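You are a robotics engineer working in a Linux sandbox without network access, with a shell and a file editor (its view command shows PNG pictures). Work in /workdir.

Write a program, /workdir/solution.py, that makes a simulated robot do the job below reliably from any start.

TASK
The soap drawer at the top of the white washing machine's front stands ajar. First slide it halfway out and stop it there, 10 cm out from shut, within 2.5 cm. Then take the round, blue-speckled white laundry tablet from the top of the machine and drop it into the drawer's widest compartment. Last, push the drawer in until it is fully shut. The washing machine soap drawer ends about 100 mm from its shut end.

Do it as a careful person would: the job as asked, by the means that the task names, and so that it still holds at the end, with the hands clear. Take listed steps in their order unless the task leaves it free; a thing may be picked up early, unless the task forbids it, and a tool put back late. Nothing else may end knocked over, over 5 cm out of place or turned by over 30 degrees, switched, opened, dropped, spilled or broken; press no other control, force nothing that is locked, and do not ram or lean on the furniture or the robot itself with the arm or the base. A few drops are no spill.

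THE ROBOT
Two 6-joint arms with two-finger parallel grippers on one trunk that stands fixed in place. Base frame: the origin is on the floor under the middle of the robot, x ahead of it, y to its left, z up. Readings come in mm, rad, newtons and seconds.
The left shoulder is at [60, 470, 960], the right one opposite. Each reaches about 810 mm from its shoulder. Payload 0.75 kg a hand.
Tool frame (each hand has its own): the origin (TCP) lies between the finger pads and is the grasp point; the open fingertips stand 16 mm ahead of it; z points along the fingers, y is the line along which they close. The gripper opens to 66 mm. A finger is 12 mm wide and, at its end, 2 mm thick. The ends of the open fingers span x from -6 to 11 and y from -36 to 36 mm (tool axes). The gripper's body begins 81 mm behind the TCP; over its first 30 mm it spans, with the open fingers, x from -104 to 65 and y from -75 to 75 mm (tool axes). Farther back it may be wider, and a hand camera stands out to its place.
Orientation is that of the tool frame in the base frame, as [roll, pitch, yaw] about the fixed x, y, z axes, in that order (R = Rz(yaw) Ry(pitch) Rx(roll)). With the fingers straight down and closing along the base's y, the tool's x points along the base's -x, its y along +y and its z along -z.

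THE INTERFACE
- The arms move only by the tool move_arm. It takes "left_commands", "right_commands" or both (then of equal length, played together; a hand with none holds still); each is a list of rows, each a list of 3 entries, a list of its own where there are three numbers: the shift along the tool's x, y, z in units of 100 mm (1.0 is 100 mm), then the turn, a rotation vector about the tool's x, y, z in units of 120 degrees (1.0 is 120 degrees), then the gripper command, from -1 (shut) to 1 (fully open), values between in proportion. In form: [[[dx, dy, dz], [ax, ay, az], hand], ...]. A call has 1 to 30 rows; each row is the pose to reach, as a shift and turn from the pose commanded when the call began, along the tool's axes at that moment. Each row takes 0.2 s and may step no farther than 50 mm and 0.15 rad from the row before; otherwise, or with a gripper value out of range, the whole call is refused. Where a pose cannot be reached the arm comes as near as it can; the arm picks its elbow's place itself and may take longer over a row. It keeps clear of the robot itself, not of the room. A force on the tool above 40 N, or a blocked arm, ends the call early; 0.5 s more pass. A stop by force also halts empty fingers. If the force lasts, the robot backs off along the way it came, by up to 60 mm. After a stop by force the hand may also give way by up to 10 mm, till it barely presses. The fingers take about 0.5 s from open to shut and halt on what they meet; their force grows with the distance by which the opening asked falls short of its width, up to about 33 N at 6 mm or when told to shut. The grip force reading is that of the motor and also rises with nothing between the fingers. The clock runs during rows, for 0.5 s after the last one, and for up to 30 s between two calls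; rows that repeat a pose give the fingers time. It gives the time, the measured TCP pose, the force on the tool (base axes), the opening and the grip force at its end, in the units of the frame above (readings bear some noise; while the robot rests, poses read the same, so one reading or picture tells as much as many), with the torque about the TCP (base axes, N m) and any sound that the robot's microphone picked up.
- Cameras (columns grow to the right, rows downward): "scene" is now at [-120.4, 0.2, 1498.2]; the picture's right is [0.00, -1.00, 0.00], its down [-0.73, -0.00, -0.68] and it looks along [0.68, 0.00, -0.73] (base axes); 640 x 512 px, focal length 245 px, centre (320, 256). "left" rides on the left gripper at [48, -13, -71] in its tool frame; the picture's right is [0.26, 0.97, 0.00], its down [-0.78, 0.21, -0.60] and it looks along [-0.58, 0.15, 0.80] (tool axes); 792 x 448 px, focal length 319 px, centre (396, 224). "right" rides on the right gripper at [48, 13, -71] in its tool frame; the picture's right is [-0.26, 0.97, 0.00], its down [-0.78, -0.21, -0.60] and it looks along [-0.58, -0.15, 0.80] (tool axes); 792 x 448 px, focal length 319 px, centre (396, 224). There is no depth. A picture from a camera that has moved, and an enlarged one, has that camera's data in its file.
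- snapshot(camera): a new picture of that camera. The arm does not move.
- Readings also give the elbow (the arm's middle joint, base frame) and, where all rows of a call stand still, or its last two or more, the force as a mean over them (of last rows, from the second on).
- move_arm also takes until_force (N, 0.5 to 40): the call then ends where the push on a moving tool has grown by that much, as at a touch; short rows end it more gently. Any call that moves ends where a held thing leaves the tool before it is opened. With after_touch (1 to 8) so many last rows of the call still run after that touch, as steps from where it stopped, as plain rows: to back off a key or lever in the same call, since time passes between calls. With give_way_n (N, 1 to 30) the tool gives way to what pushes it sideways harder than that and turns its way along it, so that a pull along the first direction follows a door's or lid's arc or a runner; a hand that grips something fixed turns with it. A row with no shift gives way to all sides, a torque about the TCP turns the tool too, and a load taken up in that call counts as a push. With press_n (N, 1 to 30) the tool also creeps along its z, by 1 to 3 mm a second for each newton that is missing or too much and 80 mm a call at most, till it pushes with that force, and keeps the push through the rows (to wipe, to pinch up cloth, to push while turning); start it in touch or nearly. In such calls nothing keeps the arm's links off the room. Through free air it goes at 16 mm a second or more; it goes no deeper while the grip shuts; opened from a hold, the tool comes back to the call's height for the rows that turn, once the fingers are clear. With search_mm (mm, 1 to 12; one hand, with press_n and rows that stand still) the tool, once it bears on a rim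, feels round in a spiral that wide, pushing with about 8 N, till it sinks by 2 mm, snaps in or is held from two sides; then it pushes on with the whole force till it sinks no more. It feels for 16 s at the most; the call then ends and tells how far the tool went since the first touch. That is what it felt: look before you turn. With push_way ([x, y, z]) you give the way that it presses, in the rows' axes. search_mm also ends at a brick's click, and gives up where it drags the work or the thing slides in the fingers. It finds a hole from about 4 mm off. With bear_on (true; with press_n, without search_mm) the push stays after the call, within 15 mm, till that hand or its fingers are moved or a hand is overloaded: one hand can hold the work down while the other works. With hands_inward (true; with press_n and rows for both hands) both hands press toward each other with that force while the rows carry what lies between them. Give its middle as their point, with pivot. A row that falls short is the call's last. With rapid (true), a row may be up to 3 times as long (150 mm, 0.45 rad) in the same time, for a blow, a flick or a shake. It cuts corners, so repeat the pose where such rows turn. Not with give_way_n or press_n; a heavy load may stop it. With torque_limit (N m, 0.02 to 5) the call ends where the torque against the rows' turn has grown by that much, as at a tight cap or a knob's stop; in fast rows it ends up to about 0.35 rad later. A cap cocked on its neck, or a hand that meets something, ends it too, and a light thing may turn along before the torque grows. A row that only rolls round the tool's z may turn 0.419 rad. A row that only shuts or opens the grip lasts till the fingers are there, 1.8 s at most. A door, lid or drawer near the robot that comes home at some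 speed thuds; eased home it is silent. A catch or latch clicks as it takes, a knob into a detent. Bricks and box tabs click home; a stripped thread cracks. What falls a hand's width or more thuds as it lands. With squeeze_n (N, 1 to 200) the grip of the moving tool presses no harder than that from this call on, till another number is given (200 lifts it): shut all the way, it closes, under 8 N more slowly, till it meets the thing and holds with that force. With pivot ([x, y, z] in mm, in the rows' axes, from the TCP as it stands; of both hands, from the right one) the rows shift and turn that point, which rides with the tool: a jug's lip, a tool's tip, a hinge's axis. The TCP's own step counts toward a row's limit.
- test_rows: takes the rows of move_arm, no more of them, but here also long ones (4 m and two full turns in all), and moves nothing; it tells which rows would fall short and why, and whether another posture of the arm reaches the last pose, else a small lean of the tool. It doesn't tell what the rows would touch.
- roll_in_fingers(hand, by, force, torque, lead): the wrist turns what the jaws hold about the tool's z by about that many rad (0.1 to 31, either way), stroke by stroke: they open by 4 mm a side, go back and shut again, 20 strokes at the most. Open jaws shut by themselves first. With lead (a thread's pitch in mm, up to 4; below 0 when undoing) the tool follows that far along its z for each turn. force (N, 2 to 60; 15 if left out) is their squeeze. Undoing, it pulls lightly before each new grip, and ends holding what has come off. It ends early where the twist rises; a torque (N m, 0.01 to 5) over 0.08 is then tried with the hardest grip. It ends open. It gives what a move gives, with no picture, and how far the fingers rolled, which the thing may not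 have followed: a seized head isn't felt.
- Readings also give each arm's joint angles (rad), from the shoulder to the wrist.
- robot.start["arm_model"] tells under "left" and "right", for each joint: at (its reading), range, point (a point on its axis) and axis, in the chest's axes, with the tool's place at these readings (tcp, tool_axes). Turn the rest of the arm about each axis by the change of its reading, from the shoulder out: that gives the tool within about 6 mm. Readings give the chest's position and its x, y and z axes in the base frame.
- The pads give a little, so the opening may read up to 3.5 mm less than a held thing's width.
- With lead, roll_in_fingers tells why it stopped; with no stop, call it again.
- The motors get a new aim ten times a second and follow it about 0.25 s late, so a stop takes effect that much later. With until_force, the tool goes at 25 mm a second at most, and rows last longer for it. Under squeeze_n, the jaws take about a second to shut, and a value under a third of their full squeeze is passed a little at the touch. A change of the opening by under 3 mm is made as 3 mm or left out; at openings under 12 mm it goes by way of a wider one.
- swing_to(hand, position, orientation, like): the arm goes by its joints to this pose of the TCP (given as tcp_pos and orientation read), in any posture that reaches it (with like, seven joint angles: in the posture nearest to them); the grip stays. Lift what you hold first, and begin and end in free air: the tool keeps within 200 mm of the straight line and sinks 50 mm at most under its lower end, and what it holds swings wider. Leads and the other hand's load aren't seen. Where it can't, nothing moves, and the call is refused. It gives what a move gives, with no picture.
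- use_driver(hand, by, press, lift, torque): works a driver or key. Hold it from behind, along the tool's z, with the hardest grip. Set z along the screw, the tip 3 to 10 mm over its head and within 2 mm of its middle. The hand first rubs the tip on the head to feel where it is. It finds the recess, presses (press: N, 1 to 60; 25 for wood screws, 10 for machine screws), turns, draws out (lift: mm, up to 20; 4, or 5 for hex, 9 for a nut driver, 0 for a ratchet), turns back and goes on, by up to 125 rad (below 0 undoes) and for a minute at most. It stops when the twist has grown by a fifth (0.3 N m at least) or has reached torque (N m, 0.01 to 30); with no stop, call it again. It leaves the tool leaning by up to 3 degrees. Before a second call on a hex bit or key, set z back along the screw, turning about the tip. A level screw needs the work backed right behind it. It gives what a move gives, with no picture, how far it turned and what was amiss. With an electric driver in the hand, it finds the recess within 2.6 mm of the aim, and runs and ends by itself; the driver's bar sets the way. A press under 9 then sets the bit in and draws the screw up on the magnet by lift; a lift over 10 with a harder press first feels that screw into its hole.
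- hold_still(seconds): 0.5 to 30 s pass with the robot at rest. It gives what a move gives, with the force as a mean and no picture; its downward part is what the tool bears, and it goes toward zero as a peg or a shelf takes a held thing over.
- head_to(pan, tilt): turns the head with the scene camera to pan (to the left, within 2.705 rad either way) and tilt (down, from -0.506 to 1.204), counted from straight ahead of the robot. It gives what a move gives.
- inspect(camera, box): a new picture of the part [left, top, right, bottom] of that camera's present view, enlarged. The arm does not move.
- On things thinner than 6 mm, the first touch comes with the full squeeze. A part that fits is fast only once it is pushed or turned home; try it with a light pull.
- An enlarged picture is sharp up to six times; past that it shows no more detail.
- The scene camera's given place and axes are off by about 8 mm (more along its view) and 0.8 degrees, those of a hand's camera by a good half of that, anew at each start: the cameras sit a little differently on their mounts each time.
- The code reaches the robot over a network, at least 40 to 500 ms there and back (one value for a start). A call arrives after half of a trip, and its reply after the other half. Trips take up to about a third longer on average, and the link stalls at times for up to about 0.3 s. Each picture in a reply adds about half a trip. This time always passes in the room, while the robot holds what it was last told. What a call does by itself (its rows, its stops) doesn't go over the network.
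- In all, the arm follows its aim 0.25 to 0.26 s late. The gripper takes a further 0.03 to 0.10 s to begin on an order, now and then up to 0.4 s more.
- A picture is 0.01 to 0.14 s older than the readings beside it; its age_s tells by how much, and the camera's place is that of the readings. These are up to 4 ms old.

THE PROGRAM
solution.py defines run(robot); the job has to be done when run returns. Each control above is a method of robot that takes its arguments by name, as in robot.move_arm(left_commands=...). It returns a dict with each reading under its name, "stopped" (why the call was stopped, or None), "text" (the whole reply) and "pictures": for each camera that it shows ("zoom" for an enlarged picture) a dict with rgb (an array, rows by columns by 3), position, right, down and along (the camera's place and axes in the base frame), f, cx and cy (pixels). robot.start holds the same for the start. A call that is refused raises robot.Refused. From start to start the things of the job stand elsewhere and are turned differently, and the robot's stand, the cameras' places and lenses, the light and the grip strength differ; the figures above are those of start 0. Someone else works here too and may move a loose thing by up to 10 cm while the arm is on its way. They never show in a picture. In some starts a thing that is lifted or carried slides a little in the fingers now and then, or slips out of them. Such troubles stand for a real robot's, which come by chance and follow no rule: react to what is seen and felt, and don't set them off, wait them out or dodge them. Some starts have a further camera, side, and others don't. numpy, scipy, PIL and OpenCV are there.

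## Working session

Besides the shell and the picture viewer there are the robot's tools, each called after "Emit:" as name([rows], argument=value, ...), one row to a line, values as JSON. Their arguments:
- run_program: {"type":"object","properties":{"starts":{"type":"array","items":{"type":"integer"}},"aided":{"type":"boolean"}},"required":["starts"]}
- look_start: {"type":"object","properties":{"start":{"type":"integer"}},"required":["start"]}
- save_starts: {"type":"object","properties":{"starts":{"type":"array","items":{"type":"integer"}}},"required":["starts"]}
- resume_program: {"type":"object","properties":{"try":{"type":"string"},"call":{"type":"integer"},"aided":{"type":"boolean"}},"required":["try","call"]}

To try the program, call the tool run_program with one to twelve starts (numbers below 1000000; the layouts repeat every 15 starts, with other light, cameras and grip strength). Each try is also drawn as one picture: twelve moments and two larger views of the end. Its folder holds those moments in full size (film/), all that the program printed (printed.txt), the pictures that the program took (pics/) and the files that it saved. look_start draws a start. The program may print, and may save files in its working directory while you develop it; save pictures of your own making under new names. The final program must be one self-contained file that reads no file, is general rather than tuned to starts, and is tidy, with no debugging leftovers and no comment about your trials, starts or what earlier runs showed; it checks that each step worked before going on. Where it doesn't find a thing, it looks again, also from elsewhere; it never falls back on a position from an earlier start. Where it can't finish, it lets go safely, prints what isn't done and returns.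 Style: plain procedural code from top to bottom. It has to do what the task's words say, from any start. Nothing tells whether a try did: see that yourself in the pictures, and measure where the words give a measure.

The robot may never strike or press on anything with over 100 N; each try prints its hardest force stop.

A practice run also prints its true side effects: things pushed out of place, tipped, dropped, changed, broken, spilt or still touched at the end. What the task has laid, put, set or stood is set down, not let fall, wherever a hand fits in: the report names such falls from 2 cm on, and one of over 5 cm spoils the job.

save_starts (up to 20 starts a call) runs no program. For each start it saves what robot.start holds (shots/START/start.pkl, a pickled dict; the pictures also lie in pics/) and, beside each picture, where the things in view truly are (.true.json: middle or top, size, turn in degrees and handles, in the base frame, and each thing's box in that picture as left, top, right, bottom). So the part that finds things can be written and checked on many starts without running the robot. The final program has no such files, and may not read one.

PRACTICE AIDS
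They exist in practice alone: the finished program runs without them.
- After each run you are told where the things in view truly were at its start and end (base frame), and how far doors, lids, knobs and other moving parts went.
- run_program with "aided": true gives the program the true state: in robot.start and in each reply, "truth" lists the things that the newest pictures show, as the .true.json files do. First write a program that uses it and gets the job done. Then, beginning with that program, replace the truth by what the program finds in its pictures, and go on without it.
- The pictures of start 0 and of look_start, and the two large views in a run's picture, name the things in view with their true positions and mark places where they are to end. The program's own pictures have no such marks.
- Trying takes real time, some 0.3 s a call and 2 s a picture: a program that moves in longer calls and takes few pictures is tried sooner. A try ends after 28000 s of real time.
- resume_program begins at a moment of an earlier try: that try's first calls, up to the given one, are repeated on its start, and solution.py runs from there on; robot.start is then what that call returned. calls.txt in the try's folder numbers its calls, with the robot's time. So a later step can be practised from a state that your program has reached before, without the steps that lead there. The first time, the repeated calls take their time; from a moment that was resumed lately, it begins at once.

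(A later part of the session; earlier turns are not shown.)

Emit:
run_program(starts=[15012,30013,45014,60008,75009,90006,105004,120013,135014,150012,165000,180005])

```text
start 15012: the program ran to its end; ended at 157 s after 97 calls; force stops 0; side effects: none; picture: runs/023_start15012/film.png
truly, at the start (base frame, mm): washing machine soap drawer middle [427.0, 86.0, 770.0], slid to 40.0 (shut 0.0, open 200.0); laundry tablet middle [413.0, -8.0, 859.0], turned -94.0 degrees; washing machine soap drawer inside top [450.0, 130.0, 741.0], turned -90.0 degrees; washing machine program dial middle [376.0, -95.0, 776.0], turned to 0.0 degrees (shut 0.0, open 315.0); washing machine power button middle [384.0, -250.0, 760.0], slid to -0.0 (shut 0.0, open 2.0); lid middle [640.0, -240.0, 1116.0], turned -90.0 degrees; laundry detergent middle [640.0, -240.0, 991.0], turned -90.0 degrees; washing machine start button middle [384.0, -355.0, 760.0], slid to -0.0 (shut 0.0, open 2.0)
truly, at the end (base frame, mm): washing machine soap drawer middle [467.0, 86.0, 770.0], slid to 0.0 (shut 0.0, open 200.0); laundry tablet middle [429.0, 119.0, 759.0], turned 115.0 degrees; tumble dryer water tank middle [438.0, -551.0, 768.0], slid to 0.0 (shut 0.0, open 200.0); washing machine start button middle [384.0, -355.0, 760.0], slid to -0.0 (shut 0.0, open 2.0); tumble dryer program dial middle [356.0, -735.0, 776.0], turned to 0.0 degrees (shut 0.0, open 315.0); face cloth middle [611.0, -643.0, 864.0], its own corners [[606.0, -561.0, 851.0], [608.0, -623.0, 851.0], [582.0, -752.0, 851.0], [709.0, -641.0, 851.0]], 51% lying open; washing machine power button middle [384.0, -250.0, 760.0], slid to -0.0 (shut 0.0, open 2.0)
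truly, parts that move: washing machine soap drawer slides from 0 (shut) to 200 (open) mm: 40 at the start, 0 to 98.7 on the way, 0 at the end; washing machine program dial turns from 0 (shut) to 315 (open) degrees: 0 at the start, 0 to 0 on the way, 0 at the end; washing machine power button slides from 0 (shut) to 2 (open) mm: -0 at the start, -0 to -0 on the way, -0 at the end; washing machine start button slides from 0 (shut) to 2 (open) mm: -0 at the start, -0 to -0 on the way, -0 at the end; tumble dryer water tank slides from 0 (shut) to 200 (open) mm: 0 at the start, 0 to 0 on the way, 0 at the end; tumble dryer program dial turns from 0 (shut) to 315 (open) degrees: 0 at the start, 0 to 0 on the way, 0 at the end; washing machine door turns from 0 (shut) to 130 (open) degrees: 0 at the start, 0 to 0 on the way, 0 at the end
Done.

start 30013: the program ran to its end; ended at 131 s after 93 calls; force stops 0; side effects: none; picture: runs/023_start30013/film.png
truly, at the start (base frame, mm): washing machine soap drawer middle [527.0, 86.0, 770.0], slid to 40.0 (shut 0.0, open 200.0); laundry tablet middle [572.0, 180.0, 859.0], turned -46.0 degrees; washing machine soap drawer inside top [550.0, 130.0, 741.0], turned -90.0 degrees; washing machine program dial middle [476.0, -95.0, 776.0], turned to 0.0 degrees (shut 0.0, open 315.0); laundry detergent middle [740.0, -240.0, 991.0], turned -90.0 degrees; lid middle [740.0, -240.0, 1116.0], turned -90.0 degrees
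truly, at the end (base frame, mm): washing machine soap drawer middle [567.0, 86.0, 770.0], slid to -0.0 (shut 0.0, open 200.0); laundry tablet middle [554.0, 130.0, 750.0], turned -14.0 degrees; tumble dryer water tank middle [538.0, -551.0, 768.0], slid to 0.0 (shut 0.0, open 200.0); washing machine start button middle [484.0, -355.0, 760.0], slid to -0.0 (shut 0.0, open 2.0); tumble dryer program dial middle [456.0, -735.0, 776.0], turned to 0.0 degrees (shut 0.0, open 315.0)
truly, parts that move: washing machine soap drawer slides from 0 (shut) to 200 (open) mm: 40 at the start, -0 to 102.5 on the way, -0 at the end; washing machine program dial turns from 0 (shut) to 315 (open) degrees: 0 at the start, 0 to 0 on the way, 0 at the end; tumble dryer water tank slides from 0 (shut) to 200 (open) mm: 0 at the start, 0 to 0 on the way, 0 at the end; tumble dryer program dial turns from 0 (shut) to 315 (open) degrees: 0 at the start, 0 to 0 on the way, 0 at the end; washing machine start button slides from 0 (shut) to 2 (open) mm: -0 at the start, -0 to -0 on the way, -0 at the end; washing machine power button slides from 0 (shut) to 2 (open) mm: -0 at the start, -0 to -0 on the way, -0 at the end; washing machine door turns from 0 (shut) to 130 (open) degrees: 0 at the start, 0 to 0 on the way, 0 at the end
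Done.

start 45014: the program ran to its end; ended at 136 s after 88 calls; force stops 0; side effects: none; picture: runs/023_start45014/film.png
truly, at the start (base frame, mm): washing machine soap drawer middle [527.0, 36.0, 770.0], slid to 40.0 (shut 0.0, open 200.0); laundry tablet middle [592.0, -113.0, 859.0], turned -28.0 degrees; washing machine soap drawer inside top [550.0, 80.0, 741.0], turned -90.0 degrees; washing machine program dial middle [476.0, -145.0, 776.0], turned to 0.0 degrees (shut 0.0, open 315.0)
truly, at the end (base frame, mm): washing machine soap drawer middle [567.0, 36.0, 770.0], slid to -0.0 (shut 0.0, open 200.0); laundry tablet middle [544.0, 90.0, 750.0], turned -69.0 degrees; washing machine start button middle [484.0, -405.0, 760.0], slid to -0.0 (shut 0.0, open 2.0); tumble dryer water tank middle [538.0, -601.0, 768.0], slid to 0.0 (shut 0.0, open 200.0); tumble dryer program dial middle [456.0, -785.0, 776.0], turned to 0.0 degrees (shut 0.0, open 315.0)
truly, parts that move: washing machine soap drawer slides from 0 (shut) to 200 (open) mm: 40 at the start, -0 to 102.2 on the way, -0 at the end; washing machine program dial turns from 0 (shut) to 315 (open) degrees: 0 at the start, 0 to 0 on the way, 0 at the end; tumble dryer water tank slides from 0 (shut) to 200 (open) mm: 0 at the start, 0 to 0 on the way, 0 at the end; tumble dryer program dial turns from 0 (shut) to 315 (open) degrees: 0 at the start, 0 to 0 on the way, 0 at the end; washing machine start button slides from 0 (shut) to 2 (open) mm: -0 at the start, -0 to -0 on the way, -0 at the end; washing machine power button slides from 0 (shut) to 2 (open) mm: -0 at the start, -0 to -0 on the way, -0 at the end; washing machine door turns from 0 (shut)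 to 130 (open) degrees: 0 at the start, 0 to 0 on the way, 0 at the end
Done.

start 60008: the program ran to its end; ended at 164 s after 86 calls; force stops 0; side effects: none; picture: runs/023_start60008/film.png
truly, at the start (base frame, mm): washing machine soap drawer middle [427.0, -114.0, 770.0], slid to 40.0 (shut 0.0, open 200.0); laundry tablet middle [661.0, -180.0, 859.0], turned 149.0 degrees; washing machine soap drawer inside top [450.0, -70.0, 741.0], turned -90.0 degrees; washing machine program dial middle [376.0, -295.0, 776.0], turned to 0.0 degrees (shut 0.0, open 315.0); lid middle [640.0, -440.0, 1116.0], turned -90.0 degrees; laundry detergent middle [640.0, -440.0, 991.0], turned -90.0 degrees; washing machine power button middle [384.0, -450.0, 760.0], slid to -0.0 (shut 0.0, open 2.0)
truly, at the end (base frame, mm): washing machine soap drawer middle [467.0, -114.0, 770.0], slid to 0.0 (shut 0.0, open 200.0); laundry tablet middle [427.0, -76.0, 759.0], turned 90.0 degrees; washing machine start button middle [384.0, -555.0, 760.0], slid to -0.0 (shut 0.0, open 2.0); washing machine power button middle [384.0, -450.0, 760.0], slid to -0.0 (shut 0.0, open 2.0); washing machine program dial middle [376.0, -295.0, 776.0], turned to 0.0 degrees (shut 0.0, open 315.0); lid middle [640.0, -440.0, 1116.0], turned -90.0 degrees; laundry detergent middle [640.0, -440.0, 991.0], turned -90.0 degrees; tumble dryer water tank middle [438.0, -752.0, 768.0], slid to 0.0 (shut 0.0, open 200.0)
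truly, parts that move: washing machine soap drawer slides from 0 (shut) to 200 (open) mm: 40 at the start, 0 to 98.7 on the way, 0 at the end; washing machine program dial turns from 0 (shut) to 315 (open) degrees: 0 at the start, 0 to 0 on the way, 0 at the end; washing machine power button slides from 0 (shut) to 2 (open) mm: -0 at the start, -0 to -0 on the way, -0 at the end; washing machine start button slides from 0 (shut) to 2 (open) mm: -0 at the start, -0 to -0 on the way, -0 at the end; tumble dryer water tank slides from 0 (shut) to 200 (open) mm: 0 at the start, 0 to 0 on the way, 0 at the end; washing machine door turns from 0 (shut) to 130 (open) degrees: 0 at the start, 0 to 0 on the way, 0 at the end; washer water tap turns from 0 (shut) to 90 (open) degrees: 0 at the start, 0 to 0 on the way, 0 at the end; washing machine drum turns from 0 (shut) to 120 (open) degrees: -0 at the start, -0 to -0 on the way, -0 at the end
Done.

start 75009: the program ran to its end; ended at 134 s after 87 calls; force stops 0; side effects: none; picture: runs/023_start75009/film.png
truly, at the start (base frame, mm): washing machine soap drawer middle [477.0, 36.0, 770.0], slid to 40.0 (shut 0.0, open 200.0); laundry tablet middle [606.0, 83.0, 859.0], turned -83.0 degrees; washing machine soap drawer inside top [500.0, 80.0, 741.0], turned -90.0 degrees; washing machine program dial middle [426.0, -145.0, 776.0], turned to 0.0 degrees (shut 0.0, open 315.0); washing machine power button middle [434.0, -300.0, 760.0], slid to -0.0 (shut 0.0, open 2.0); laundry detergent middle [690.0, -290.0, 991.0], turned -90.0 degrees; lid middle [690.0, -290.0, 1116.0], turned -90.0 degrees; washing machine start button middle [434.0, -405.0, 760.0], slid to -0.0 (shut 0.0, open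 2.0)
truly, at the end (base frame, mm): washing machine soap drawer middle [517.0, 36.0, 770.0], slid to 0.0 (shut 0.0, open 200.0); laundry tablet middle [489.0, 84.0, 750.0], turned -38.0 degrees; washing machine start button middle [434.0, -405.0, 760.0], slid to -0.0 (shut 0.0, open 2.0); tumble dryer water tank middle [488.0, -602.0, 768.0], slid to 0.0 (shut 0.0, open 200.0); tumble dryer program dial middle [406.0, -785.0, 776.0], turned to 0.0 degrees (shut 0.0, open 315.0)
truly, parts that move: washing machine soap drawer slides from 0 (shut) to 200 (open) mm: 40 at the start, 0 to 100.3 on the way, 0 at the end; washing machine program dial turns from 0 (shut) to 315 (open) degrees: 0 at the start, 0 to 0 on the way, 0 at the end; washing machine power button slides from 0 (shut) to 2 (open) mm: -0 at the start, -0 to -0 on the way, -0 at the end; washing machine start button slides from 0 (shut) to 2 (open) mm: -0 at the start, -0 to -0 on the way, -0 at the end; tumble dryer water tank slides from 0 (shut) to 200 (open) mm: 0 at the start, 0 to 0 on the way, 0 at the end; tumble dryer program dial turns from 0 (shut) to 315 (open) degrees: 0 at the start, 0 to 0 on the way, 0 at the end; washing machine door turns from 0 (shut) to 130 (open) degrees: 0 at the start, 0 to 0 on the way, 0 at the end; washer water tap turns from 0 (shut) to 90 (open) degrees: 0 at the start, 0 to 0 on the way, 0 at the end
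Done.

start 90006: the program ran to its end; ended at 183 s after 111 calls; force stops 0; side effects: none; picture: runs/023_start90006/film.png
truly, at the start (base frame, mm): washing machine soap drawer middle [527.0, 36.0, 770.0], slid to 40.0 (shut 0.0, open 200.0); laundry tablet middle [578.0, -195.0, 859.0], turned -115.0 degrees; washing machine soap drawer inside top [550.0, 80.0, 741.0], turned -90.0 degrees; washing machine program dial middle [476.0, -145.0, 776.0], turned to 0.0 degrees (shut 0.0, open 315.0); washing machine power button middle [484.0, -300.0, 760.0], slid to -0.0 (shut 0.0, open 2.0); laundry detergent middle [740.0, -290.0, 991.0], turned -90.0 degrees
truly, at the end (base frame, mm): washing machine soap drawer middle [567.0, 36.0, 770.0], slid to -0.0 (shut 0.0, open 200.0); laundry tablet middle [554.0, 99.0, 750.0], turned -166.0 degrees; washing machine start button middle [484.0, -405.0, 760.0], slid to -0.0 (shut 0.0, open 2.0); tumble dryer water tank middle [538.0, -601.0, 768.0], slid to 0.0 (shut 0.0, open 200.0); tumble dryer program dial middle [456.0, -785.0, 776.0], turned to 0.0 degrees (shut 0.0, open 315.0)
truly, parts that move: washing machine soap drawer slides from 0 (shut) to 200 (open) mm: 40 at the start, -0 to 103.3 on the way, -0 at the end; washing machine program dial turns from 0 (shut) to 315 (open) degrees: 0 at the start, 0 to 0 on the way, 0 at the end; washing machine power button slides from 0 (shut) to 2 (open) mm: -0 at the start, -0 to -0 on the way, -0 at the end; tumble dryer water tank slides from 0 (shut) to 200 (open) mm: 0 at the start, 0 to 0 on the way, 0 at the end; tumble dryer program dial turns from 0 (shut) to 315 (open) degrees: 0 at the start, 0 to 0 on the way, 0 at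 the end; washing machine start button slides from 0 (shut) to 2 (open) mm: -0 at the start, -0 to -0 on the way, -0 at the end; washing machine door turns from 0 (shut) to 130 (open) degrees: 0 at the start, 0 to 0 on the way, 0 at the end
Done.

start 105004: the program ran to its end; ended at 138 s after 93 calls; force stops 0; side effects: none; picture: runs/023_start105004/film.png
truly, at the start (base frame, mm): washing machine soap drawer middle [477.0, 36.0, 770.0], slid to 40.0 (shut 0.0, open 200.0); laundry tablet middle [560.0, -288.0, 859.0], turned -94.0 degrees; washing machine soap drawer inside top [500.0, 80.0, 741.0], turned -90.0 degrees; washing machine program dial middle [426.0, -145.0, 776.0], turned to 0.0 degrees (shut 0.0, open 315.0); washing machine power button middle [434.0, -300.0, 760.0], slid to -0.0 (shut 0.0, open 2.0)
truly, at the end (base frame, mm): washing machine soap drawer middle [517.0, 36.0, 770.0], slid to 0.0 (shut 0.0, open 200.0); laundry tablet middle [485.0, 80.0, 750.0], turned -103.0 degrees; tumble dryer water tank middle [488.0, -602.0, 768.0], slid to 0.0 (shut 0.0, open 200.0); tumble dryer program dial middle [406.0, -785.0, 776.0], turned to 0.0 degrees (shut 0.0, open 315.0)
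truly, parts that move: washing machine soap drawer slides from 0 (shut) to 200 (open) mm: 40 at the start, 0 to 100.6 on the way, 0 at the end; washing machine program dial turns from 0 (shut) to 315 (open) degrees: 0 at the start, 0 to 0 on the way, 0 at the end; washing machine power button slides from 0 (shut) to 2 (open) mm: -0 at the start, -0 to -0 on the way, -0 at the end; tumble dryer water tank slides from 0 (shut) to 200 (open) mm: 0 at the start, 0 to 0 on the way, 0 at the end; tumble dryer program dial turns from 0 (shut) to 315 (open) degrees: 0 at the start, 0 to 0 on the way, 0 at the end; washing machine start button slides from 0 (shut) to 2 (open) mm: -0 at the start, -0 to -0 on the way, -0 at the end; washing machine door turns from 0 (shut) to 130 (open) degrees: 0 at the start, 0 to 0 on the way, 0 at the end
Done.

start 120013: the program ran to its end; ended at 159 s after 105 calls; force stops 0; side effects: none; picture: runs/023_start120013/film.png
truly, at the start (base frame, mm): washing machine soap drawer middle [527.0, 86.0, 770.0], slid to 40.0 (shut 0.0, open 200.0); laundry tablet middle [572.0, 180.0, 859.0], turned -46.0 degrees; washing machine soap drawer inside top [550.0, 130.0, 741.0], turned -90.0 degrees; washing machine program dial middle [476.0, -95.0, 776.0], turned to 0.0 degrees (shut 0.0, open 315.0); washing machine power button middle [484.0, -250.0, 760.0], slid to -0.0 (shut 0.0, open 2.0); washing machine start button middle [484.0, -355.0, 760.0], slid to -0.0 (shut 0.0, open 2.0); laundry detergent middle [740.0, -240.0, 991.0], turned -90.0 degrees; lid middle [740.0, -240.0, 1116.0], turned -90.0 degrees
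truly, at the end (base frame, mm): washing machine soap drawer middle [567.0, 86.0, 770.0], slid to -0.0 (shut 0.0, open 200.0); laundry tablet middle [558.0, 125.0, 750.0], turned -2.0 degrees; tumble dryer water tank middle [538.0, -551.0, 768.0], slid to 0.0 (shut 0.0, open 200.0); washing machine start button middle [484.0, -355.0, 760.0], slid to -0.0 (shut 0.0, open 2.0); tumble dryer program dial middle [456.0, -735.0, 776.0], turned to 0.0 degrees (shut 0.0, open 315.0)
truly, parts that move: washing machine soap drawer slides from 0 (shut) to 200 (open) mm: 40 at the start, -0 to 100.9 on the way, -0 at the end; washing machine program dial turns from 0 (shut) to 315 (open) degrees: 0 at the start, 0 to 0 on the way, 0 at the end; washing machine power button slides from 0 (shut) to 2 (open) mm: -0 at the start, -0 to -0 on the way, -0 at the end; washing machine start button slides from 0 (shut) to 2 (open) mm: -0 at the start, -0 to -0 on the way, -0 at the end; tumble dryer water tank slides from 0 (shut) to 200 (open) mm: 0 at the start, 0 to 0 on the way, 0 at the end; tumble dryer program dial turns from 0 (shut) to 315 (open) degrees: 0 at the start, 0 to 0 on the way, 0 at the end; washing machine door turns from 0 (shut) to 130 (open) degrees: 0 at the start, 0 to 0 on the way, 0 at the end
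Done.

start 135014: the program ran to its end; ended at 220 s after 126 calls; force stops 0; side effects: none; picture: runs/023_start135014/film.png
truly, at the start (base frame, mm): washing machine soap drawer middle [527.0, 36.0, 770.0], slid to 40.0 (shut 0.0, open 200.0); laundry tablet middle [592.0, -113.0, 859.0], turned -28.0 degrees; washing machine soap drawer inside top [550.0, 80.0, 741.0], turned -90.0 degrees; washing machine program dial middle [476.0, -145.0, 776.0], turned to 0.0 degrees (shut 0.0, open 315.0)
truly, at the end (base frame, mm): washing machine soap drawer middle [567.0, 36.0, 770.0], slid to 0.0 (shut 0.0, open 200.0); laundry tablet middle [528.0, 94.0, 750.0], turned -130.0 degrees; washing machine start button middle [484.0, -405.0, 760.0], slid to -0.0 (shut 0.0, open 2.0); tumble dryer water tank middle [538.0, -602.0, 768.0], slid to 0.0 (shut 0.0, open 200.0)
truly, parts that move: washing machine soap drawer slides from 0 (shut) to 200 (open) mm: 40 at the start, 0 to 102.4 on the way, 0 at the end; washing machine program dial turns from 0 (shut) to 315 (open) degrees: 0 at the start, 0 to 0 on the way, 0 at the end; tumble dryer water tank slides from 0 (shut) to 200 (open) mm: 0 at the start, 0 to 0 on the way, 0 at the end; tumble dryer program dial turns from 0 (shut) to 315 (open) degrees: 0 at the start, 0 to 0 on the way, 0 at the end; washing machine start button slides from 0 (shut) to 2 (open) mm: -0 at the start, -0 to -0 on the way, -0 at the end; washing machine power button slides from 0 (shut) to 2 (open) mm: -0 at the start, -0 to -0 on the way, -0 at the end; washing machine door turns from 0 (shut) to 130 (open) degrees: 0 at the start, 0 to 0 on the way, 0 at the end
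Done.

start 150012: the program ran to its end; ended at 128 s after 83 calls; force stops 0; side effects: none; picture: runs/023_start150012/film.png
truly, at the start (base frame, mm): washing machine soap drawer middle [427.0, 86.0, 770.0], slid to 40.0 (shut 0.0, open 200.0); laundry tablet middle [413.0, -8.0, 859.0], turned -94.0 degrees; washing machine soap drawer inside top [450.0, 130.0, 741.0], turned -90.0 degrees; washing machine program dial middle [376.0, -95.0, 776.0], turned to 0.0 degrees (shut 0.0, open 315.0); laundry detergent middle [640.0, -240.0, 991.0], turned -90.0 degrees; lid middle [640.0, -240.0, 1116.0], turned -90.0 degrees; washing machine start button middle [384.0, -355.0, 760.0], slid to -0.0 (shut 0.0, open 2.0)
truly, at the end (base frame, mm): washing machine soap drawer middle [467.0, 86.0, 770.0], slid to 0.0 (shut 0.0, open 200.0); laundry tablet middle [440.0, 129.0, 750.0], turned -43.0 degrees; tumble dryer water tank middle [438.0, -552.0, 768.0], slid to 0.0 (shut 0.0, open 200.0); washing machine start button middle [384.0, -355.0, 760.0], slid to -0.0 (shut 0.0, open 2.0); tumble dryer program dial middle [356.0, -735.0, 776.0], turned to 0.0 degrees (shut 0.0, open 315.0); washing machine power button middle [384.0, -250.0, 760.0], slid to -0.0 (shut 0.0, open 2.0); face cloth middle [610.0, -643.0, 864.0], its own corners [[606.0, -561.0, 851.0], [607.0, -623.0, 851.0], [582.0, -752.0, 851.0], [708.0, -641.0, 851.0]], 51% lying open
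truly, parts that move: washing machine soap drawer slides from 0 (shut) to 200 (open) mm: 40 at the start, 0 to 97.3 on the way, 0 at the end; washing machine program dial turns from 0 (shut) to 315 (open) degrees: 0 at the start, 0 to 0 on the way, 0 at the end; washing machine start button slides from 0 (shut) to 2 (open) mm: -0 at the start, -0 to -0 on the way, -0 at the end; tumble dryer water tank slides from 0 (shut) to 200 (open) mm: 0 at the start, 0 to 0 on the way, 0 at the end; tumble dryer program dial turns from 0 (shut) to 315 (open) degrees: 0 at the start, 0 to 0 on the way, 0 at the end; washing machine power button slides from 0 (shut) to 2 (open) mm: -0 at the start, -0 to -0 on the way, -0 at the end; washing machine door turns from 0 (shut) to 130 (open) degrees: 0 at the start, 0 to 0 on the way, 0 at the end
Done.

start 165000: the program ran to its end; ended at 147 s after 102 calls; force stops 0; side effects: none; picture: runs/023_start165000/film.png
truly, at the start (base frame, mm): washing machine soap drawer middle [527.0, 36.0, 770.0], slid to 40.0 (shut 0.0, open 200.0); laundry tablet middle [538.0, -63.0, 859.0], turned -79.0 degrees; washing machine soap drawer inside top [550.0, 80.0, 741.0], turned -90.0 degrees; washing machine program dial middle [476.0, -145.0, 776.0], turned to 0.0 degrees (shut 0.0, open 315.0); washing machine power button middle [484.0, -300.0, 760.0], slid to -0.0 (shut 0.0, open 2.0)
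truly, at the end (base frame, mm): washing machine soap drawer middle [567.0, 36.0, 770.0], slid to 0.0 (shut 0.0, open 200.0); laundry tablet middle [539.0, 70.0, 750.0], turned -89.0 degrees; washing machine start button middle [484.0, -405.0, 760.0], slid to -0.0 (shut 0.0, open 2.0); tumble dryer water tank middle [538.0, -602.0, 768.0], slid to 0.0 (shut 0.0, open 200.0); tumble dryer program dial middle [456.0, -785.0, 776.0], turned to 0.0 degrees (shut 0.0, open 315.0)
truly, parts that move: washing machine soap drawer slides from 0 (shut) to 200 (open) mm: 40 at the start, -0 to 99.9 on the way, 0 at the end; washing machine program dial turns from 0 (shut) to 315 (open) degrees: 0 at the start, 0 to 0 on the way, 0 at the end; washing machine power button slides from 0 (shut) to 2 (open) mm: -0 at the start, -0 to -0 on the way, -0 at the end; tumble dryer water tank slides from 0 (shut) to 200 (open) mm: 0 at the start, 0 to 0 on the way, 0 at the end; tumble dryer program dial turns from 0 (shut) to 315 (open) degrees: 0 at the start, 0 to 0 on the way, 0 at the end; washing machine start button slides from 0 (shut) to 2 (open) mm: -0 at the start, -0 to -0 on the way, -0 at the end; washing machine door turns from 0 (shut) to 130 (open) degrees: 0 at the start, 0 to 0 on the way, 0 at the end
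Done.

start 180005: the program ran to its end; ended at 165 s after 105 calls; force stops 0; side effects: none; picture: runs/023_start180005/film.png
truly, at the start (base frame, mm): washing machine soap drawer middle [527.0, -14.0, 770.0], slid to 40.0 (shut 0.0, open 200.0); laundry tablet middle [593.0, -195.0, 859.0], turned -117.0 degrees; washing machine soap drawer inside top [550.0, 30.0, 741.0], turned -90.0 degrees; washing machine program dial middle [476.0, -195.0, 776.0], turned to 0.0 degrees (shut 0.0, open 315.0)
truly, at the end (base frame, mm): washing machine soap drawer middle [567.0, -14.0, 770.0], slid to 0.0 (shut 0.0, open 200.0); laundry tablet middle [531.0, 51.0, 750.0], turned -165.0 degrees; washing machine start button middle [484.0, -455.0, 760.0], slid to -0.0 (shut 0.0, open 2.0); tumble dryer water tank middle [538.0, -652.0, 768.0], slid to 0.0 (shut 0.0, open 200.0)
truly, parts that move: washing machine soap drawer slides from 0 (shut) to 200 (open) mm: 40 at the start, 0 to 100.2 on the way, 0 at the end; washing machine program dial turns from 0 (shut) to 315 (open) degrees: 0 at the start, 0 to 0 on the way, 0 at the end; tumble dryer water tank slides from 0 (shut) to 200 (open) mm: 0 at the start, 0 to 0 on the way, 0 at the end; washing machine power button slides from 0 (shut) to 2 (open) mm: -0 at the start, -0 to -0 on the way, -0 at the end; washing machine start button slides from 0 (shut) to 2 (open) mm: -0 at the start, -0 to -0 on the way, -0 at the end; washing machine door turns from 0 (shut) to 130 (open) degrees: 0 at the start, 0 to 0 on the way, 0 at the end
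Done.
```

```bash
cd /workdir && cmp solution.py dev/src_v14.py && python - <<'E'
import glob,itertools
for r in sorted(glob.glob('runs/02[23]_*')):
    c=[l.split()[3] for l in open(r+'/calls.txt') if len(l.split())>3]
    m={'move_arm':'m','snapshot':'S','inspect':'Z','head_to':'H'}
    print(r[5:].ljust(16),len(c),' '.join(f'{m.get(k,k)}{len(list(g))}' for k,g in itertools.groupby(c[23:])))
E
ls runs/022_start1500/pics | grep png | tr '\n' ' '
```

```text
022_start10419   98 m4 Z3 m2 S1 m2 S1 m2 Z3 m2 S1 m2 S1 m9 S1 m4 S1 m10 Z1 m1 S2 m1 Z1 m1 S1 m17 Z1
022_start11260   93 m3 Z3 m2 S1 m2 S1 m9 S1 m3 S1 m13 Z1 m1 S2 m1 Z1 m1 S1 m22 Z1
022_start12551   84 m3 Z3 m2 S1 m2 S1 m8 S1 m1 S1 m11 Z1 m1 S2 m1 Z1 m1 S1 m18 Z1
022_start1500    128 m3 Z3 m2 S1 m2 S1 m10 Z3 m2 S1 m2 S1 m18 Z3 m2 S1 m2 S1 m9 S1 m2 S1 m11 Z1 m1 S2 m1 Z1 m1 S1 m14 Z1
022_start2341    87 m2 Z3 m2 S1 m2 S1 m9 S1 m1 S1 m13 Z1 m1 S2 m1 Z1 m1 S1 m19 Z1
022_start3182    89 m4 Z3 m2 S1 m2 S1 m9 S1 m2 S1 m11 Z1 m1 S2 m1 Z1 m1 S1 m20 Z1
022_start4023    89 m3 Z3 m2 S1 m2 S1 m9 S1 m3 S1 m11 Z1 m1 S2 m1 Z1 m1 S1 m20 Z1
022_start5314    91 m3 Z3 m2 S1 m2 S1 m9 S1 m2 S1 m13 Z1 m1 S2 m1 Z1 m1 S1 m21 Z1
022_start6155    92 m4 Z3 m2 S1 m2 S1 m9 S1 m3 S1 m11 Z1 m1 S2 m1 S2 m1 Z1 m1 S1 m19 Z1
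022_start7446    89 m4 Z3 m2 S1 m2 S1 m9 S1 m1 S1 m13 Z1 m1 S2 m1 Z1 m1 S1 m19 Z1
022_start8287    101 m2 Z3 m2 S1 m2 S1 m3 Z3 m2 S1 m2 S1 m9 S1 m5 S1 m11 Z1 m1 S2 m1 Z1 m1 S1 m19 Z1
022_start9128    84 m3 Z3 m2 S1 m2 S1 m8 S1 m2 S1 m10 Z1 m1 S2 m1 Z1 m1 S1 m18 Z1
023_start105004  93 m3 Z3 m2 S1 m2 S1 m9 S1 m6 S1 m12 Z1 m1 S2 m1 Z1 m1 S1 m20 Z1
023_start120013  105 m5 Z3 m2 S1 m2 S1 m3 Z3 m2 S1 m5 S1 m10 S1 m1 S1 m11 Z1 m1 S2 m1 Z1 m1 S1 m20 Z1
023_start135014  126 m6 Z3 m2 S1 m2 S1 m14 Z3 m2 S1 m2 S1 m3 Z3 m2 S1 m2 S1 m11 S1 m1 S1 m13 Z1 m1 S2 m1 Z1 m1 S1 m17 Z1
023_start150012  83 m2 Z3 m2 S1 m2 S1 m9 S1 m1 S1 m11 Z1 m1 S2 m1 Z1 m1 S1 m17 Z1
023_start15012   97 m3 Z3 m2 S1 m2 S1 m3 Z3 m2 S1 m2 S1 m9 S1 m1 S1 m13 Z1 m1 S2 m1 Z1 m1 S1 m16 Z1
023_start165000  102 m5 Z3 m2 S1 m2 S1 m3 Z3 m2 S1 m2 S1 m12 S1 m2 S1 m13 Z1 m1 S2 m1 Z1 m1 S1 m15 Z1
023_start180005  105 m4 Z3 m2 S1 m2 S1 m3 Z3 m2 S1 m2 S1 m9 S2 m12 Z1 m1 S2 m1 S2 m1 S2 m1 Z1 m1 S1 m19 Z1
023_start30013   93 m5 Z3 m2 S1 m2 S1 m11 S1 m1 S1 m11 Z1 m1 S2 m1 Z1 m1 S1 m22 Z1
023_start45014   88 m2 Z3 m2 S1 m2 S1 m9 S1 m2 S1 m13 Z1 m1 S2 m1 Z1 m1 S1 m19 Z1
023_start60008   86 m3 Z3 m2 S1 m2 S1 m11 S1 m2 S1 m10 Z1 m1 S2 m1 Z1 m1 S1 m17 Z1
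023_start75009   87 m3 Z3 m2 S1 m2 S1 m9 S1 m3 S1 m10 Z1 m1 S2 m1 Z1 m1 S1 m19 Z1
023_start90006   111 m4 Z3 m2 S1 m2 S1 m12 Z3 m2 S1 m3 S1 m8 S1 m1 S1 m13 Z1 m1 S2 m1 Z1 m1 S1 m20 Z1
000_left.png 000_right.png 000_scene.png 000_side.png 005_scene.png 006_zoom.png 007_zoom.png 008_zoom.png 011_left.png 014_left.png 016_left.png 034_zoom.png 035_zoom.png 036_zoom.png 040_right.png 044_right.png 058_zoom.png 059_zoom.png 060_zoom.png 064_right.png 067_right.png 091_zoom.png 092_zoom.png 093_zoom.png 097_left.png 100_left.png 112_left.png 116_left.png 130_zoom.png 132_left.png 133_left.png 136_zoom.png 139_left.png 156_zoom.png 
```

```bash
cd /workdir && cmp solution.py dev/src_v14.py && echo same && ls runs | tail -30 && cat runs/022_start1500/printed.txt | head -30 && cut -c1-150 runs/022_start1500/calls.txt | head -130
```

```text
same
020_start20
020_start21
020_start8
021_start13
021_start20
021_start21
022_start10419
022_start11260
022_start12551
022_start1500
022_start2341
022_start3182
022_start4023
022_start5314
022_start6155
022_start7446
022_start8287
022_start9128
023_start105004
023_start120013
023_start135014
023_start150012
023_start15012
023_start165000
023_start180005
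023_start30013
023_start45014
023_start60008
023_start75009
023_start90006
Done.
1 2.9 s move_arm
2 6.0 s move_arm
3 7.4 s head_to
4 7.6 s snapshot
5 8.0 s inspect
6 10.5 s inspect
7 10.9 s inspect
8 18.5 s move_arm
9 18.7 s snapshot
10 23.7 s move_arm
11 24.0 s snapshot
12 25.8 s move_arm
13 26.0 s snapshot
14 27.6 s move_arm
15 28.8 s move_arm
16 30.0 s move_arm
17 31.1 s move_arm
18 32.2 s move_arm
19 33.4 s move_arm
20 34.5 s move_arm
21 35.5 s move_arm
22 37.4 s move_arm
23 39.4 s move_arm
24 40.3 s move_arm
25 42.8 s move_arm
26 46.5 s move_arm
27 46.8 s inspect
28 49.3 s inspect
29 50.1 s inspect
30 53.9 s move_arm
31 55.6 s move_arm
32 55.8 s snapshot
33 57.9 s move_arm
34 59.1 s move_arm
35 59.3 s snapshot
36 61.0 s move_arm
37 62.1 s move_arm
38 63.3 s move_arm
39 64.2 s move_arm
40 67.8 s move_arm
41 69.1 s move_arm
42 71.9 s move_arm
43 73.2 s move_arm
44 74.4 s move_arm
45 78.2 s move_arm
46 78.4 s inspect
47 80.5 s inspect
48 81.2 s inspect
49 84.8 s move_arm
50 86.6 s move_arm
51 86.8 s snapshot
52 88.6 s move_arm
53 89.8 s move_arm
54 90.0 s snapshot
55 91.6 s move_arm
56 92.7 s move_arm
57 93.9 s move_arm
58 94.8 s move_arm
59 98.4 s move_arm
60 99.7 s move_arm
61 100.7 s move_arm
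62 102.4 s move_arm
63 103.3 s move_arm
64 104.5 s move_arm
65 105.7 s move_arm
66 106.9 s move_arm
67 107.8 s move_arm
68 108.8 s move_arm
69 110.3 s move_arm
70 112.6 s move_arm
71 113.8 s move_arm
72 117.7 s move_arm
73 118.0 s inspect
74 120.3 s inspect
75 121.0 s inspect
76 124.8 s move_arm
77 126.5 s move_arm
78 126.8 s snapshot
79 128.6 s move_arm
80 129.6 s move_arm
81 129.8 s snapshot
82 131.5 s move_arm
83 132.7 s move_arm
84 133.8 s move_arm
85 134.7 s move_arm
86 138.3 s move_arm
87 140.1 s move_arm
88 141.0 s move_arm
89 143.0 s move_arm
90 145.8 s move_arm
91 146.0 s snapshot
92 148.0 s move_arm
93 149.2 s move_arm
94 149.4 s snapshot
95 151.3 s move_arm
96 152.5 s move_arm
97 153.7 s move_arm
98 154.8 s move_arm
99 156.0 s move_arm
100 157.1 s move_arm
101 158.3 s move_arm
102 159.2 s move_arm
103 160.8 s move_arm
104 163.3 s move_arm
105 167.1 s move_arm
106 167.4 s inspect
107 174.5 s move_arm
108 174.8 s snapshot
109 175.9 s snapshot
110 180.2 s move_arm
111 180.4 s inspect
112 187.3 s move_arm
113 187.6 s snapshot
114 189.7 s move_arm
115 191.4 s move_arm
116 192.5 s move_arm
117 193.7 s move_arm
118 194.9 s move_arm
119 196.0 s move_arm
120 197.1 s move_arm
121 199.9 s move_arm
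122 201.2 s move_arm
123 202.6 s move_arm
124 203.7 s move_arm
125 205.4 s move_arm
126 207.8 s move_arm
127 211.3 s move_arm
128 211.6 s inspect
```

```bash
cd /workdir && ls runs/022_start1500 runs/022_start1500/pics runs/022_start1500/film | head -220; sed -n 560,874p solution.py
```

```text
runs/022_start1500:
calls.txt
film
film.png
pics
printed.txt
solution.py

runs/022_start1500/film:
00_0s.png
01_19s.png
02_29s.png
03_47s.png
04_64s.png
05_85s.png
06_98s.png
07_118s.png
08_140s.png
09_167s.png
10_187s.png
11_212s.png

runs/022_start1500/pics:
000_left.json
000_left.png
000_right.json
000_right.png
000_scene.json
000_scene.png
000_side.json
000_side.png
005_scene.json
005_scene.png
006_zoom.json
006_zoom.png
007_zoom.json
007_zoom.png
008_zoom.json
008_zoom.png
011_left.json
011_left.png
014_left.json
014_left.png
016_left.json
016_left.png
034_zoom.json
034_zoom.png
035_zoom.json
035_zoom.png
036_zoom.json
036_zoom.png
040_right.json
040_right.png
044_right.json
044_right.png
058_zoom.json
058_zoom.png
059_zoom.json
059_zoom.png
060_zoom.json
060_zoom.png
064_right.json
064_right.png
067_right.json
067_right.png
091_zoom.json
091_zoom.png
092_zoom.json
092_zoom.png
093_zoom.json
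093_zoom.png
097_left.json
097_left.png
100_left.json
100_left.png
112_left.json
112_left.png
116_left.json
116_left.png
130_zoom.json
130_zoom.png
132_left.json
132_left.png
133_left.json
133_left.png
136_zoom.json
136_zoom.png
139_left.json
139_left.png
156_zoom.json
156_zoom.png
    job.turn[hand] = turn @ job.turn[hand]
    return True


def look_from(job, hand, tip, axes, doubt):
    """Go to a pose over the drawer and locate the hand there, or from close by."""
    for aside in ([0, 0, 0], [-20, 15, 20], [-10, -25, 35]):
        if not move(job, hand, tip + aside, axes, step=25, hold=1):
            return False
        if locate_hand(job, hand, doubt):
            return True
        doubt = 12
    return False


def search_top(job):
    """The tablet on the top, as the hands' cameras find it from along the front; None if they don't."""
    for y in (-50, -170, -290, -410, -530):
        place = np.array([-30, y, TOP + 120])
        hand = nearer_hand(job, place)
        look_from(job, hand, place, tilted(0, 10, 0), 12)
        view, covered = hand_view(job, hand)
        tablet = spot_tablet(job, hand, view, view, covered, 4)
        withdraw(job, hand)
        if tablet is not None:
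            return tablet
    return None


def look_for_tablet(job, hand, near):
    """The tablet as a hand sees it, if it is still near a place; its size corrects the hand's height."""
    low, high = np.clip([near - 70, near + 70], SLAB[0] - 20, SLAB[1] + 20)
    tablet = find_tablet(*hand_view(job, hand), low, high, TOP, 7)
    if not tablet.sure or np.linalg.norm((tablet.centre - near)[:2]) > 45:
        return None
    error = Z * (TOP + tablet.height - tablet.centre[2])
    job.shift[hand] = job.shift[hand] + error
    tablet.centre += error
    return tablet


def tablet_in_drawer(job):
    """Whether a hand's camera finds the tablet on the floor of the widest compartment."""
    hand = nearer_hand(job, np.array([0, WIDEST, TOP]))
    low, high = np.array([PANEL[1, 0] - job.opening, WALLS[1]]), np.array([75, WALLS[0]])
    middle = np.array([(PANEL[1, 0] - job.opening) / 2, WIDEST, TOP + 60])
    seen = any(look_from(job, hand, middle + ahead * X, tilted(0, 0, heading), 8)
               and find_tablet(*hand_view(job, hand), low, high, TRAY_FLOOR, 4).sure
               for ahead, heading in ((0, -90 if hand == "left" else 90), (-35, 0), (0, 0)))
    withdraw(job, hand)
    return seen


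# ---------------------------------------------------------------- the drawer

def pull_drawer(job, target):
    """Put one finger behind the drawer's front and draw it out to the target."""
    hand = nearer_hand(job, np.array([0, WIDEST, TOP]))
    axes = tilted(0, 20, -90 if hand == "left" else 90)
    if look_from(job, hand, np.array([-15 - job.opening, DRAWER_MIDDLE, TOP + 80]), tilted(0, 14, 0), 12):
        job.grip[hand] = 45
        back = PANEL[1, 0] - job.opening
        entry = np.array([back + min(11.5, -back / 2), WIDEST, TOP + 14])
        axes = within_reach(shoulder(job, hand), entry + 30 * Z, axes)
        to_rear_finger = axes[:, 1] * np.sign(axes[0, 1]) * (job.grip[hand] / 2 + 1)
        hover = entry - to_rear_finger
        if look_from(job, hand, hover + 35 * Z, axes, 6):
            move(job, hand, hover + 10 * Z)
            settle(job, hand, hover + 6 * Z)
            locate_hand(job, hand, 3)
            settle(job, hand, hover + 3 * Z, (1.5, 4, 6))
            lower(job, hand, hover - Z * (entry[2] - RIM + 5))
            if (pose(job, hand)[0] + to_rear_finger)[2] < PANEL[1, 2] - 8:
                nudge(job, hand, np.array([-min(30, (target - job.opening) / 2), 0, 12]), step=6)
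                for _ in range(5):
                    tip, axes = pose(job, hand)
                    finger = tip + to_rear_finger
                    touch = finger + axes[:, 2] * (PANEL[1, 2] - 2 - finger[2]) / axes[2, 2]
                    missing = target - (PANEL[1, 0] - touch[0])
                    if missing < 2 or not nudge(job, hand, -X * min(missing, 40), step=6):
                        break
                nudge(job, hand, 8 * X)
    withdraw(job, hand)


def push_drawer(job, target):
    """Push on the drawer's front until it stands at the target, or at 0 until it clicks; tells whether it did click."""
    hand = nearer_hand(job, np.array([0, DRAWER_MIDDLE, TOP]))
    spot = np.array([PANEL[0, 0], DRAWER_MIDDLE + 55 * np.sign(shoulder(job, hand)[1]), 803])
    start, end = spot - (job.opening + 28) * X, spot - (target - FINGER[0, 0]) * X
    clicked = False
    if look_from(job, hand, start + [15, 0, 120], tilted(0, 12, 0), 10):
        job.grip[hand] = 20
        move(job, hand, start + 55 * Z)
        settle(job, hand, start + 45 * Z, (3, 5, 10))
        lower(job, hand, start)
        if pose(job, hand)[0][2] < PANEL[1, 2] - 12:
            # The tool leans further on the way, so that the fingers stay clear of the top's edge.
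            free = nudge(job, hand, X * ((end - pose(job, hand)[0])[0] - 25), tilted(0, 32, 0))
            for _ in range(25):
                tip = pose(job, hand)[0]
                left, pressed = end - tip, (aimed_at(job, hand) - tip)[0]
                if not free or clicked or pressed > 40 or left[0] < (2 if target else -10):
                    break
                # Yielding to the sideways force leaves more of the robot's force limit for the catch.
                aside = np.clip(0.25 * (job.reading[hand + "_ft_force"] @ job.axes)[1], -4, 4)
                upward = np.clip(left[2], -2, 2) if pressed < 7 else 0
                free = nudge(job, hand, np.array([np.clip(left[0] - 6, 3, 10), aside, upward]), step=5)
                clicked = "click" in job.reading["text"]
            move(job, hand, pose(job, hand)[0] + [-25, 0, 20], step=10)
    withdraw(job, hand)
    return clicked


def open_halfway(job, tolerance):
    for _ in range(5):
        if abs(measure_drawer(job) - HALFWAY) <= tolerance:
            return
        (pull_drawer if job.opening < HALFWAY else push_drawer)(job, HALFWAY)
    if abs(measure_drawer(job) - HALFWAY) > tolerance:
        raise RuntimeError(f"the drawer stays {job.opening:.0f} mm out")


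def shut_drawer(job):
    measure_drawer(job)
    for _ in range(5):
        clicked = push_drawer(job, 0)
        if measure_drawer(job) < (5 if clicked else 2):
            return
    raise RuntimeError(f"the drawer stays {job.opening:.0f} mm out")


# ---------------------------------------------------------------- the tablet

def holding(job, hand):
    return job.grip[hand] == 0 and TABLET_HEIGHT - 5 < grip_width(job, hand) < 2 * TABLET_RADIUS + 5


def carry_path(tablet):
    """Low over the top and away from its edges, to the spot just behind the widest compartment."""
    height = tablet[2] + 33
    return [np.array([tablet[0], tablet[1], height]), np.array([max(tablet[0], 55), min(tablet[1], -55), height]),
            np.array([45, WIDEST, height])]


def approach_path(tablet, axes):
    """From in front of the machine to where the camera has the tablet in good view."""
    look = tablet + axes @ [22, 0, -75] + 15 * Z
    return [look - 160 * unit(axes[:, 2] * [1, 1, 0]) + 50 * Z, look]


def plan_grasp(job, tablet, bottles):
    """The hand and tool axes that reach the tablet with little lean and keep clear of the bottles."""
    plans = []
    for hand, swing, lean in itertools.product(HANDS, range(-60, 61, 15), range(10, 49, 3)):
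        base = shoulder(job, hand)
        heading = bearing(tablet - base) + swing
        axes = tilted(heading, lean, heading)
        if within_reach(base, tablet + 10 * Z, axes) is not axes:
            continue
        corners = approach_path(tablet, axes) + [tablet] + carry_path(tablet)
        tips = np.vstack([np.linspace(a, b, 5) for a, b in zip(corners, corners[1:])])
        wrist = tablet - WRIST_TO_TIP * axes[:, 2]
        room = min(distance_to_boxes(tips[:, None] + hand_points(FULLY_OPEN) @ axes.T, bottles),
                   distance_to_boxes(np.linspace(base, wrist, 30), bottles) - 45)
        at_drawer = within_reach(base, corners[-1], axes)
        cost = (lean + 0.15 * abs(swing) + 2 * max(0, 45 - room) + 0.5 * max(0, np.linalg.norm(wrist - base) - 545)
                + (70 if at_drawer is None else lean_of(at_drawer)) / 2)
        if room > 8:
            plans.append((cost, hand, axes))
    if not plans:
        raise RuntimeError("no hand can get at the tablet")
    return min(plans, key=lambda plan: plan[0])[1:]


def pick_tablet(job, hand, axes, tablet):
    """Close in on the tablet, looking again at each stage, and grip it; tells whether it is held."""
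    for place in approach_path(tablet.centre, axes):
        if not move(job, hand, place, axes):
            return False
    planned = tablet.centre
    for hovering in (False, True, True, True):
        tablet = look_for_tablet(job, hand, planned)
        if tablet is None:
            return False
        grasp = tablet.centre + axes[:, 2] * 3.5 / -axes[2, 2]
        if hovering and np.linalg.norm((grasp - pose(job, hand)[0]) @ axes[:, :2]) < 9:
            lower(job, hand, grasp)
            if (np.abs((grasp - pose(job, hand)[0]) @ axes) < [8, 10, 8]).all():
                set_grip(job, hand, 0, hold=5, squeeze_n=15)
            return holding(job, hand)
        hover = grasp - axes[:, 2] * 32 / -axes[2, 2]
        move(job, hand, hover + 6 * Z, step=15)
        settle(job, hand, hover, (2.5, 2.5, 5))
    return False


def release_pose(job, hand):
    """Where the open fingers, just under the rim of the widest compartment, have the most room."""
    middle = np.array([(PANEL[1, 0] - job.opening) / 2, WIDEST, RIM - 7])
    axes = within_reach(shoulder(job, hand), middle + 70 * Z, tilted(0, 6, 0))
    walls = [np.array([[-200, y - 1.5, TRAY_FLOOR], [200, y + 1.5, RIM]]) for y in WALLS[:2]]
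    boxes = [SLAB, PANEL - job.opening * X, *walls]
    points = np.vstack([hand_points(grip_width(job, hand) + 9) @ axes.T, (TABLET_RADIUS + 4) * circle_round(Z)])
    points = np.vstack([points, points + 25 * Z])
    places = [middle + [x, y, 0] for x, y in itertools.product(range(-16, 17, 2), range(-12, 13, 2))]
    room = [distance_to_boxes(points + place, boxes) - 0.1 * np.linalg.norm(place - middle) for place in places]
    return places[np.argmax(room)], axes


def set_down(job, hand):
    """Lower what the hand holds onto what is under it, and let go."""
    lower(job, hand, pose(job, hand)[0] * [1, 1, 0] + Z * (TOP + 4))
    set_grip(job, hand, FULLY_OPEN, hold=2)


def deliver_tablet(job, hand):
    """Carry the held tablet into the widest compartment and let it go; tells whether it got there.

    If the drawer is out of reach with this grasp, the tablet is only brought nearer, for a new one.
    """
    path = carry_path(pose(job, hand)[0])
    at_drawer = within_reach(shoulder(job, hand), path[-1], pose(job, hand)[1])
    handing_over = at_drawer is None or lean_of(at_drawer) > 52
    if handing_over:
        path[-1][1] = min((shoulder(job, "left")[1] + shoulder(job, "right")[1]) / 2, WIDEST)
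    if not all(move(job, hand, place, step=15) and holding(job, hand) for place in path) or handing_over:
        return False
    place, axes = release_pose(job, hand)
    over = np.array([*place[:2], path[-1][2]])
    for _ in range(3):
        if not (look_from(job, hand, over, axes, 12) and holding(job, hand)):
            return False
        if not (settle(job, hand, over - 18 * Z, (2, 2, 8)) and holding(job, hand)):
            return False
        locate_hand(job, hand, 3)
        if not (lower(job, hand, place) and holding(job, hand)):
            return False
        if (np.abs(pose(job, hand)[0] - place) < [12, 12, 8]).all():
            set_grip(job, hand, grip_width(job, hand) + 9, hold=2)
            return True
        rise(job, hand, TOP + 10)
    return False


def let_go(job, hand):
    """End a hold safely: on the top, where the tablet can be picked up again."""
    if holding(job, hand) and pose(job, hand)[0][0] < 30:
        rise(job, hand, TOP + 10)
        move(job, hand, np.array([45, aimed_at(job, hand)[1], TOP + 38]), step=15)
    if holding(job, hand):
        set_down(job, hand)


def load_tablet(job):
    """Move the tablet from the top into the drawer, starting over if it is missed or slips.

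    Tells whether it was then seen in the drawer; it may also have rolled out of sight in there.
    """
    slipped_over_drawer = False
    for _ in range(10):
        tablet, bottles = survey_top(job)
        if tablet is None:
            if tablet_in_drawer(job):
                return True
            tablet = search_top(job)
        if tablet is None:
            if slipped_over_drawer:
                return False
            raise RuntimeError("the tablet is nowhere to be seen")
        hand, axes = plan_grasp(job, tablet.centre, bottles)
        shift, delivered = job.shift[hand], False
        if pick_tablet(job, hand, axes, tablet):
            delivered = deliver_tablet(job, hand)
            slipped_over_drawer = pose(job, hand)[0][0] < -10 and not holding(job, hand)
        else:
            job.shift[hand] = shift
        let_go(job, hand)
        withdraw(job, hand)
        if delivered:
            measure_drawer(job)
            return tablet_in_drawer(job)
        open_halfway(job, 18)
    raise RuntimeError("the tablet could not be carried to the drawer")


# ---------------------------------------------------------------- the job

def run(robot):
    start = robot.start
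    job = SimpleNamespace(robot=robot, reading=start, origin=np.zeros(3), axes=np.eye(3), scene=None, opening=None,
                          mount={}, aim={}, grip={}, shift={}, turn={}, shoulder={})
    for hand in HANDS:
        job.aim[hand], job.grip[hand] = read_pose(job, hand), FULLY_OPEN
        job.shift[hand], job.turn[hand] = np.zeros(3), np.eye(3)
        job.shoulder[hand] = np.add(start["chest position"], start["arm_model"][hand]["point"][1])
    to_do = ["slide the drawer halfway out", "drop the tablet into it", "shut it"]
    try:
        for hand in HANDS:
            park(job, hand)
        locate_machine(job)
        open_halfway(job, 12)
        to_do.pop(0)
        seen = load_tablet(job)
        to_do.pop(0)
        shut_drawer(job)
        print("Done." if seen else "Not confirmed: the tablet left the hand over the drawer, but was not seen in it.")
    except (RuntimeError, robot.Refused) as trouble:
        print(f"Not done: {', '.join(to_do)} ({trouble}).")
        for hand in HANDS:
            try:
                let_go(job, hand)
                withdraw(job, hand)
            except (RuntimeError, robot.Refused) as trouble:
                print(f"The {hand} arm stays where it is ({trouble}).")
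```

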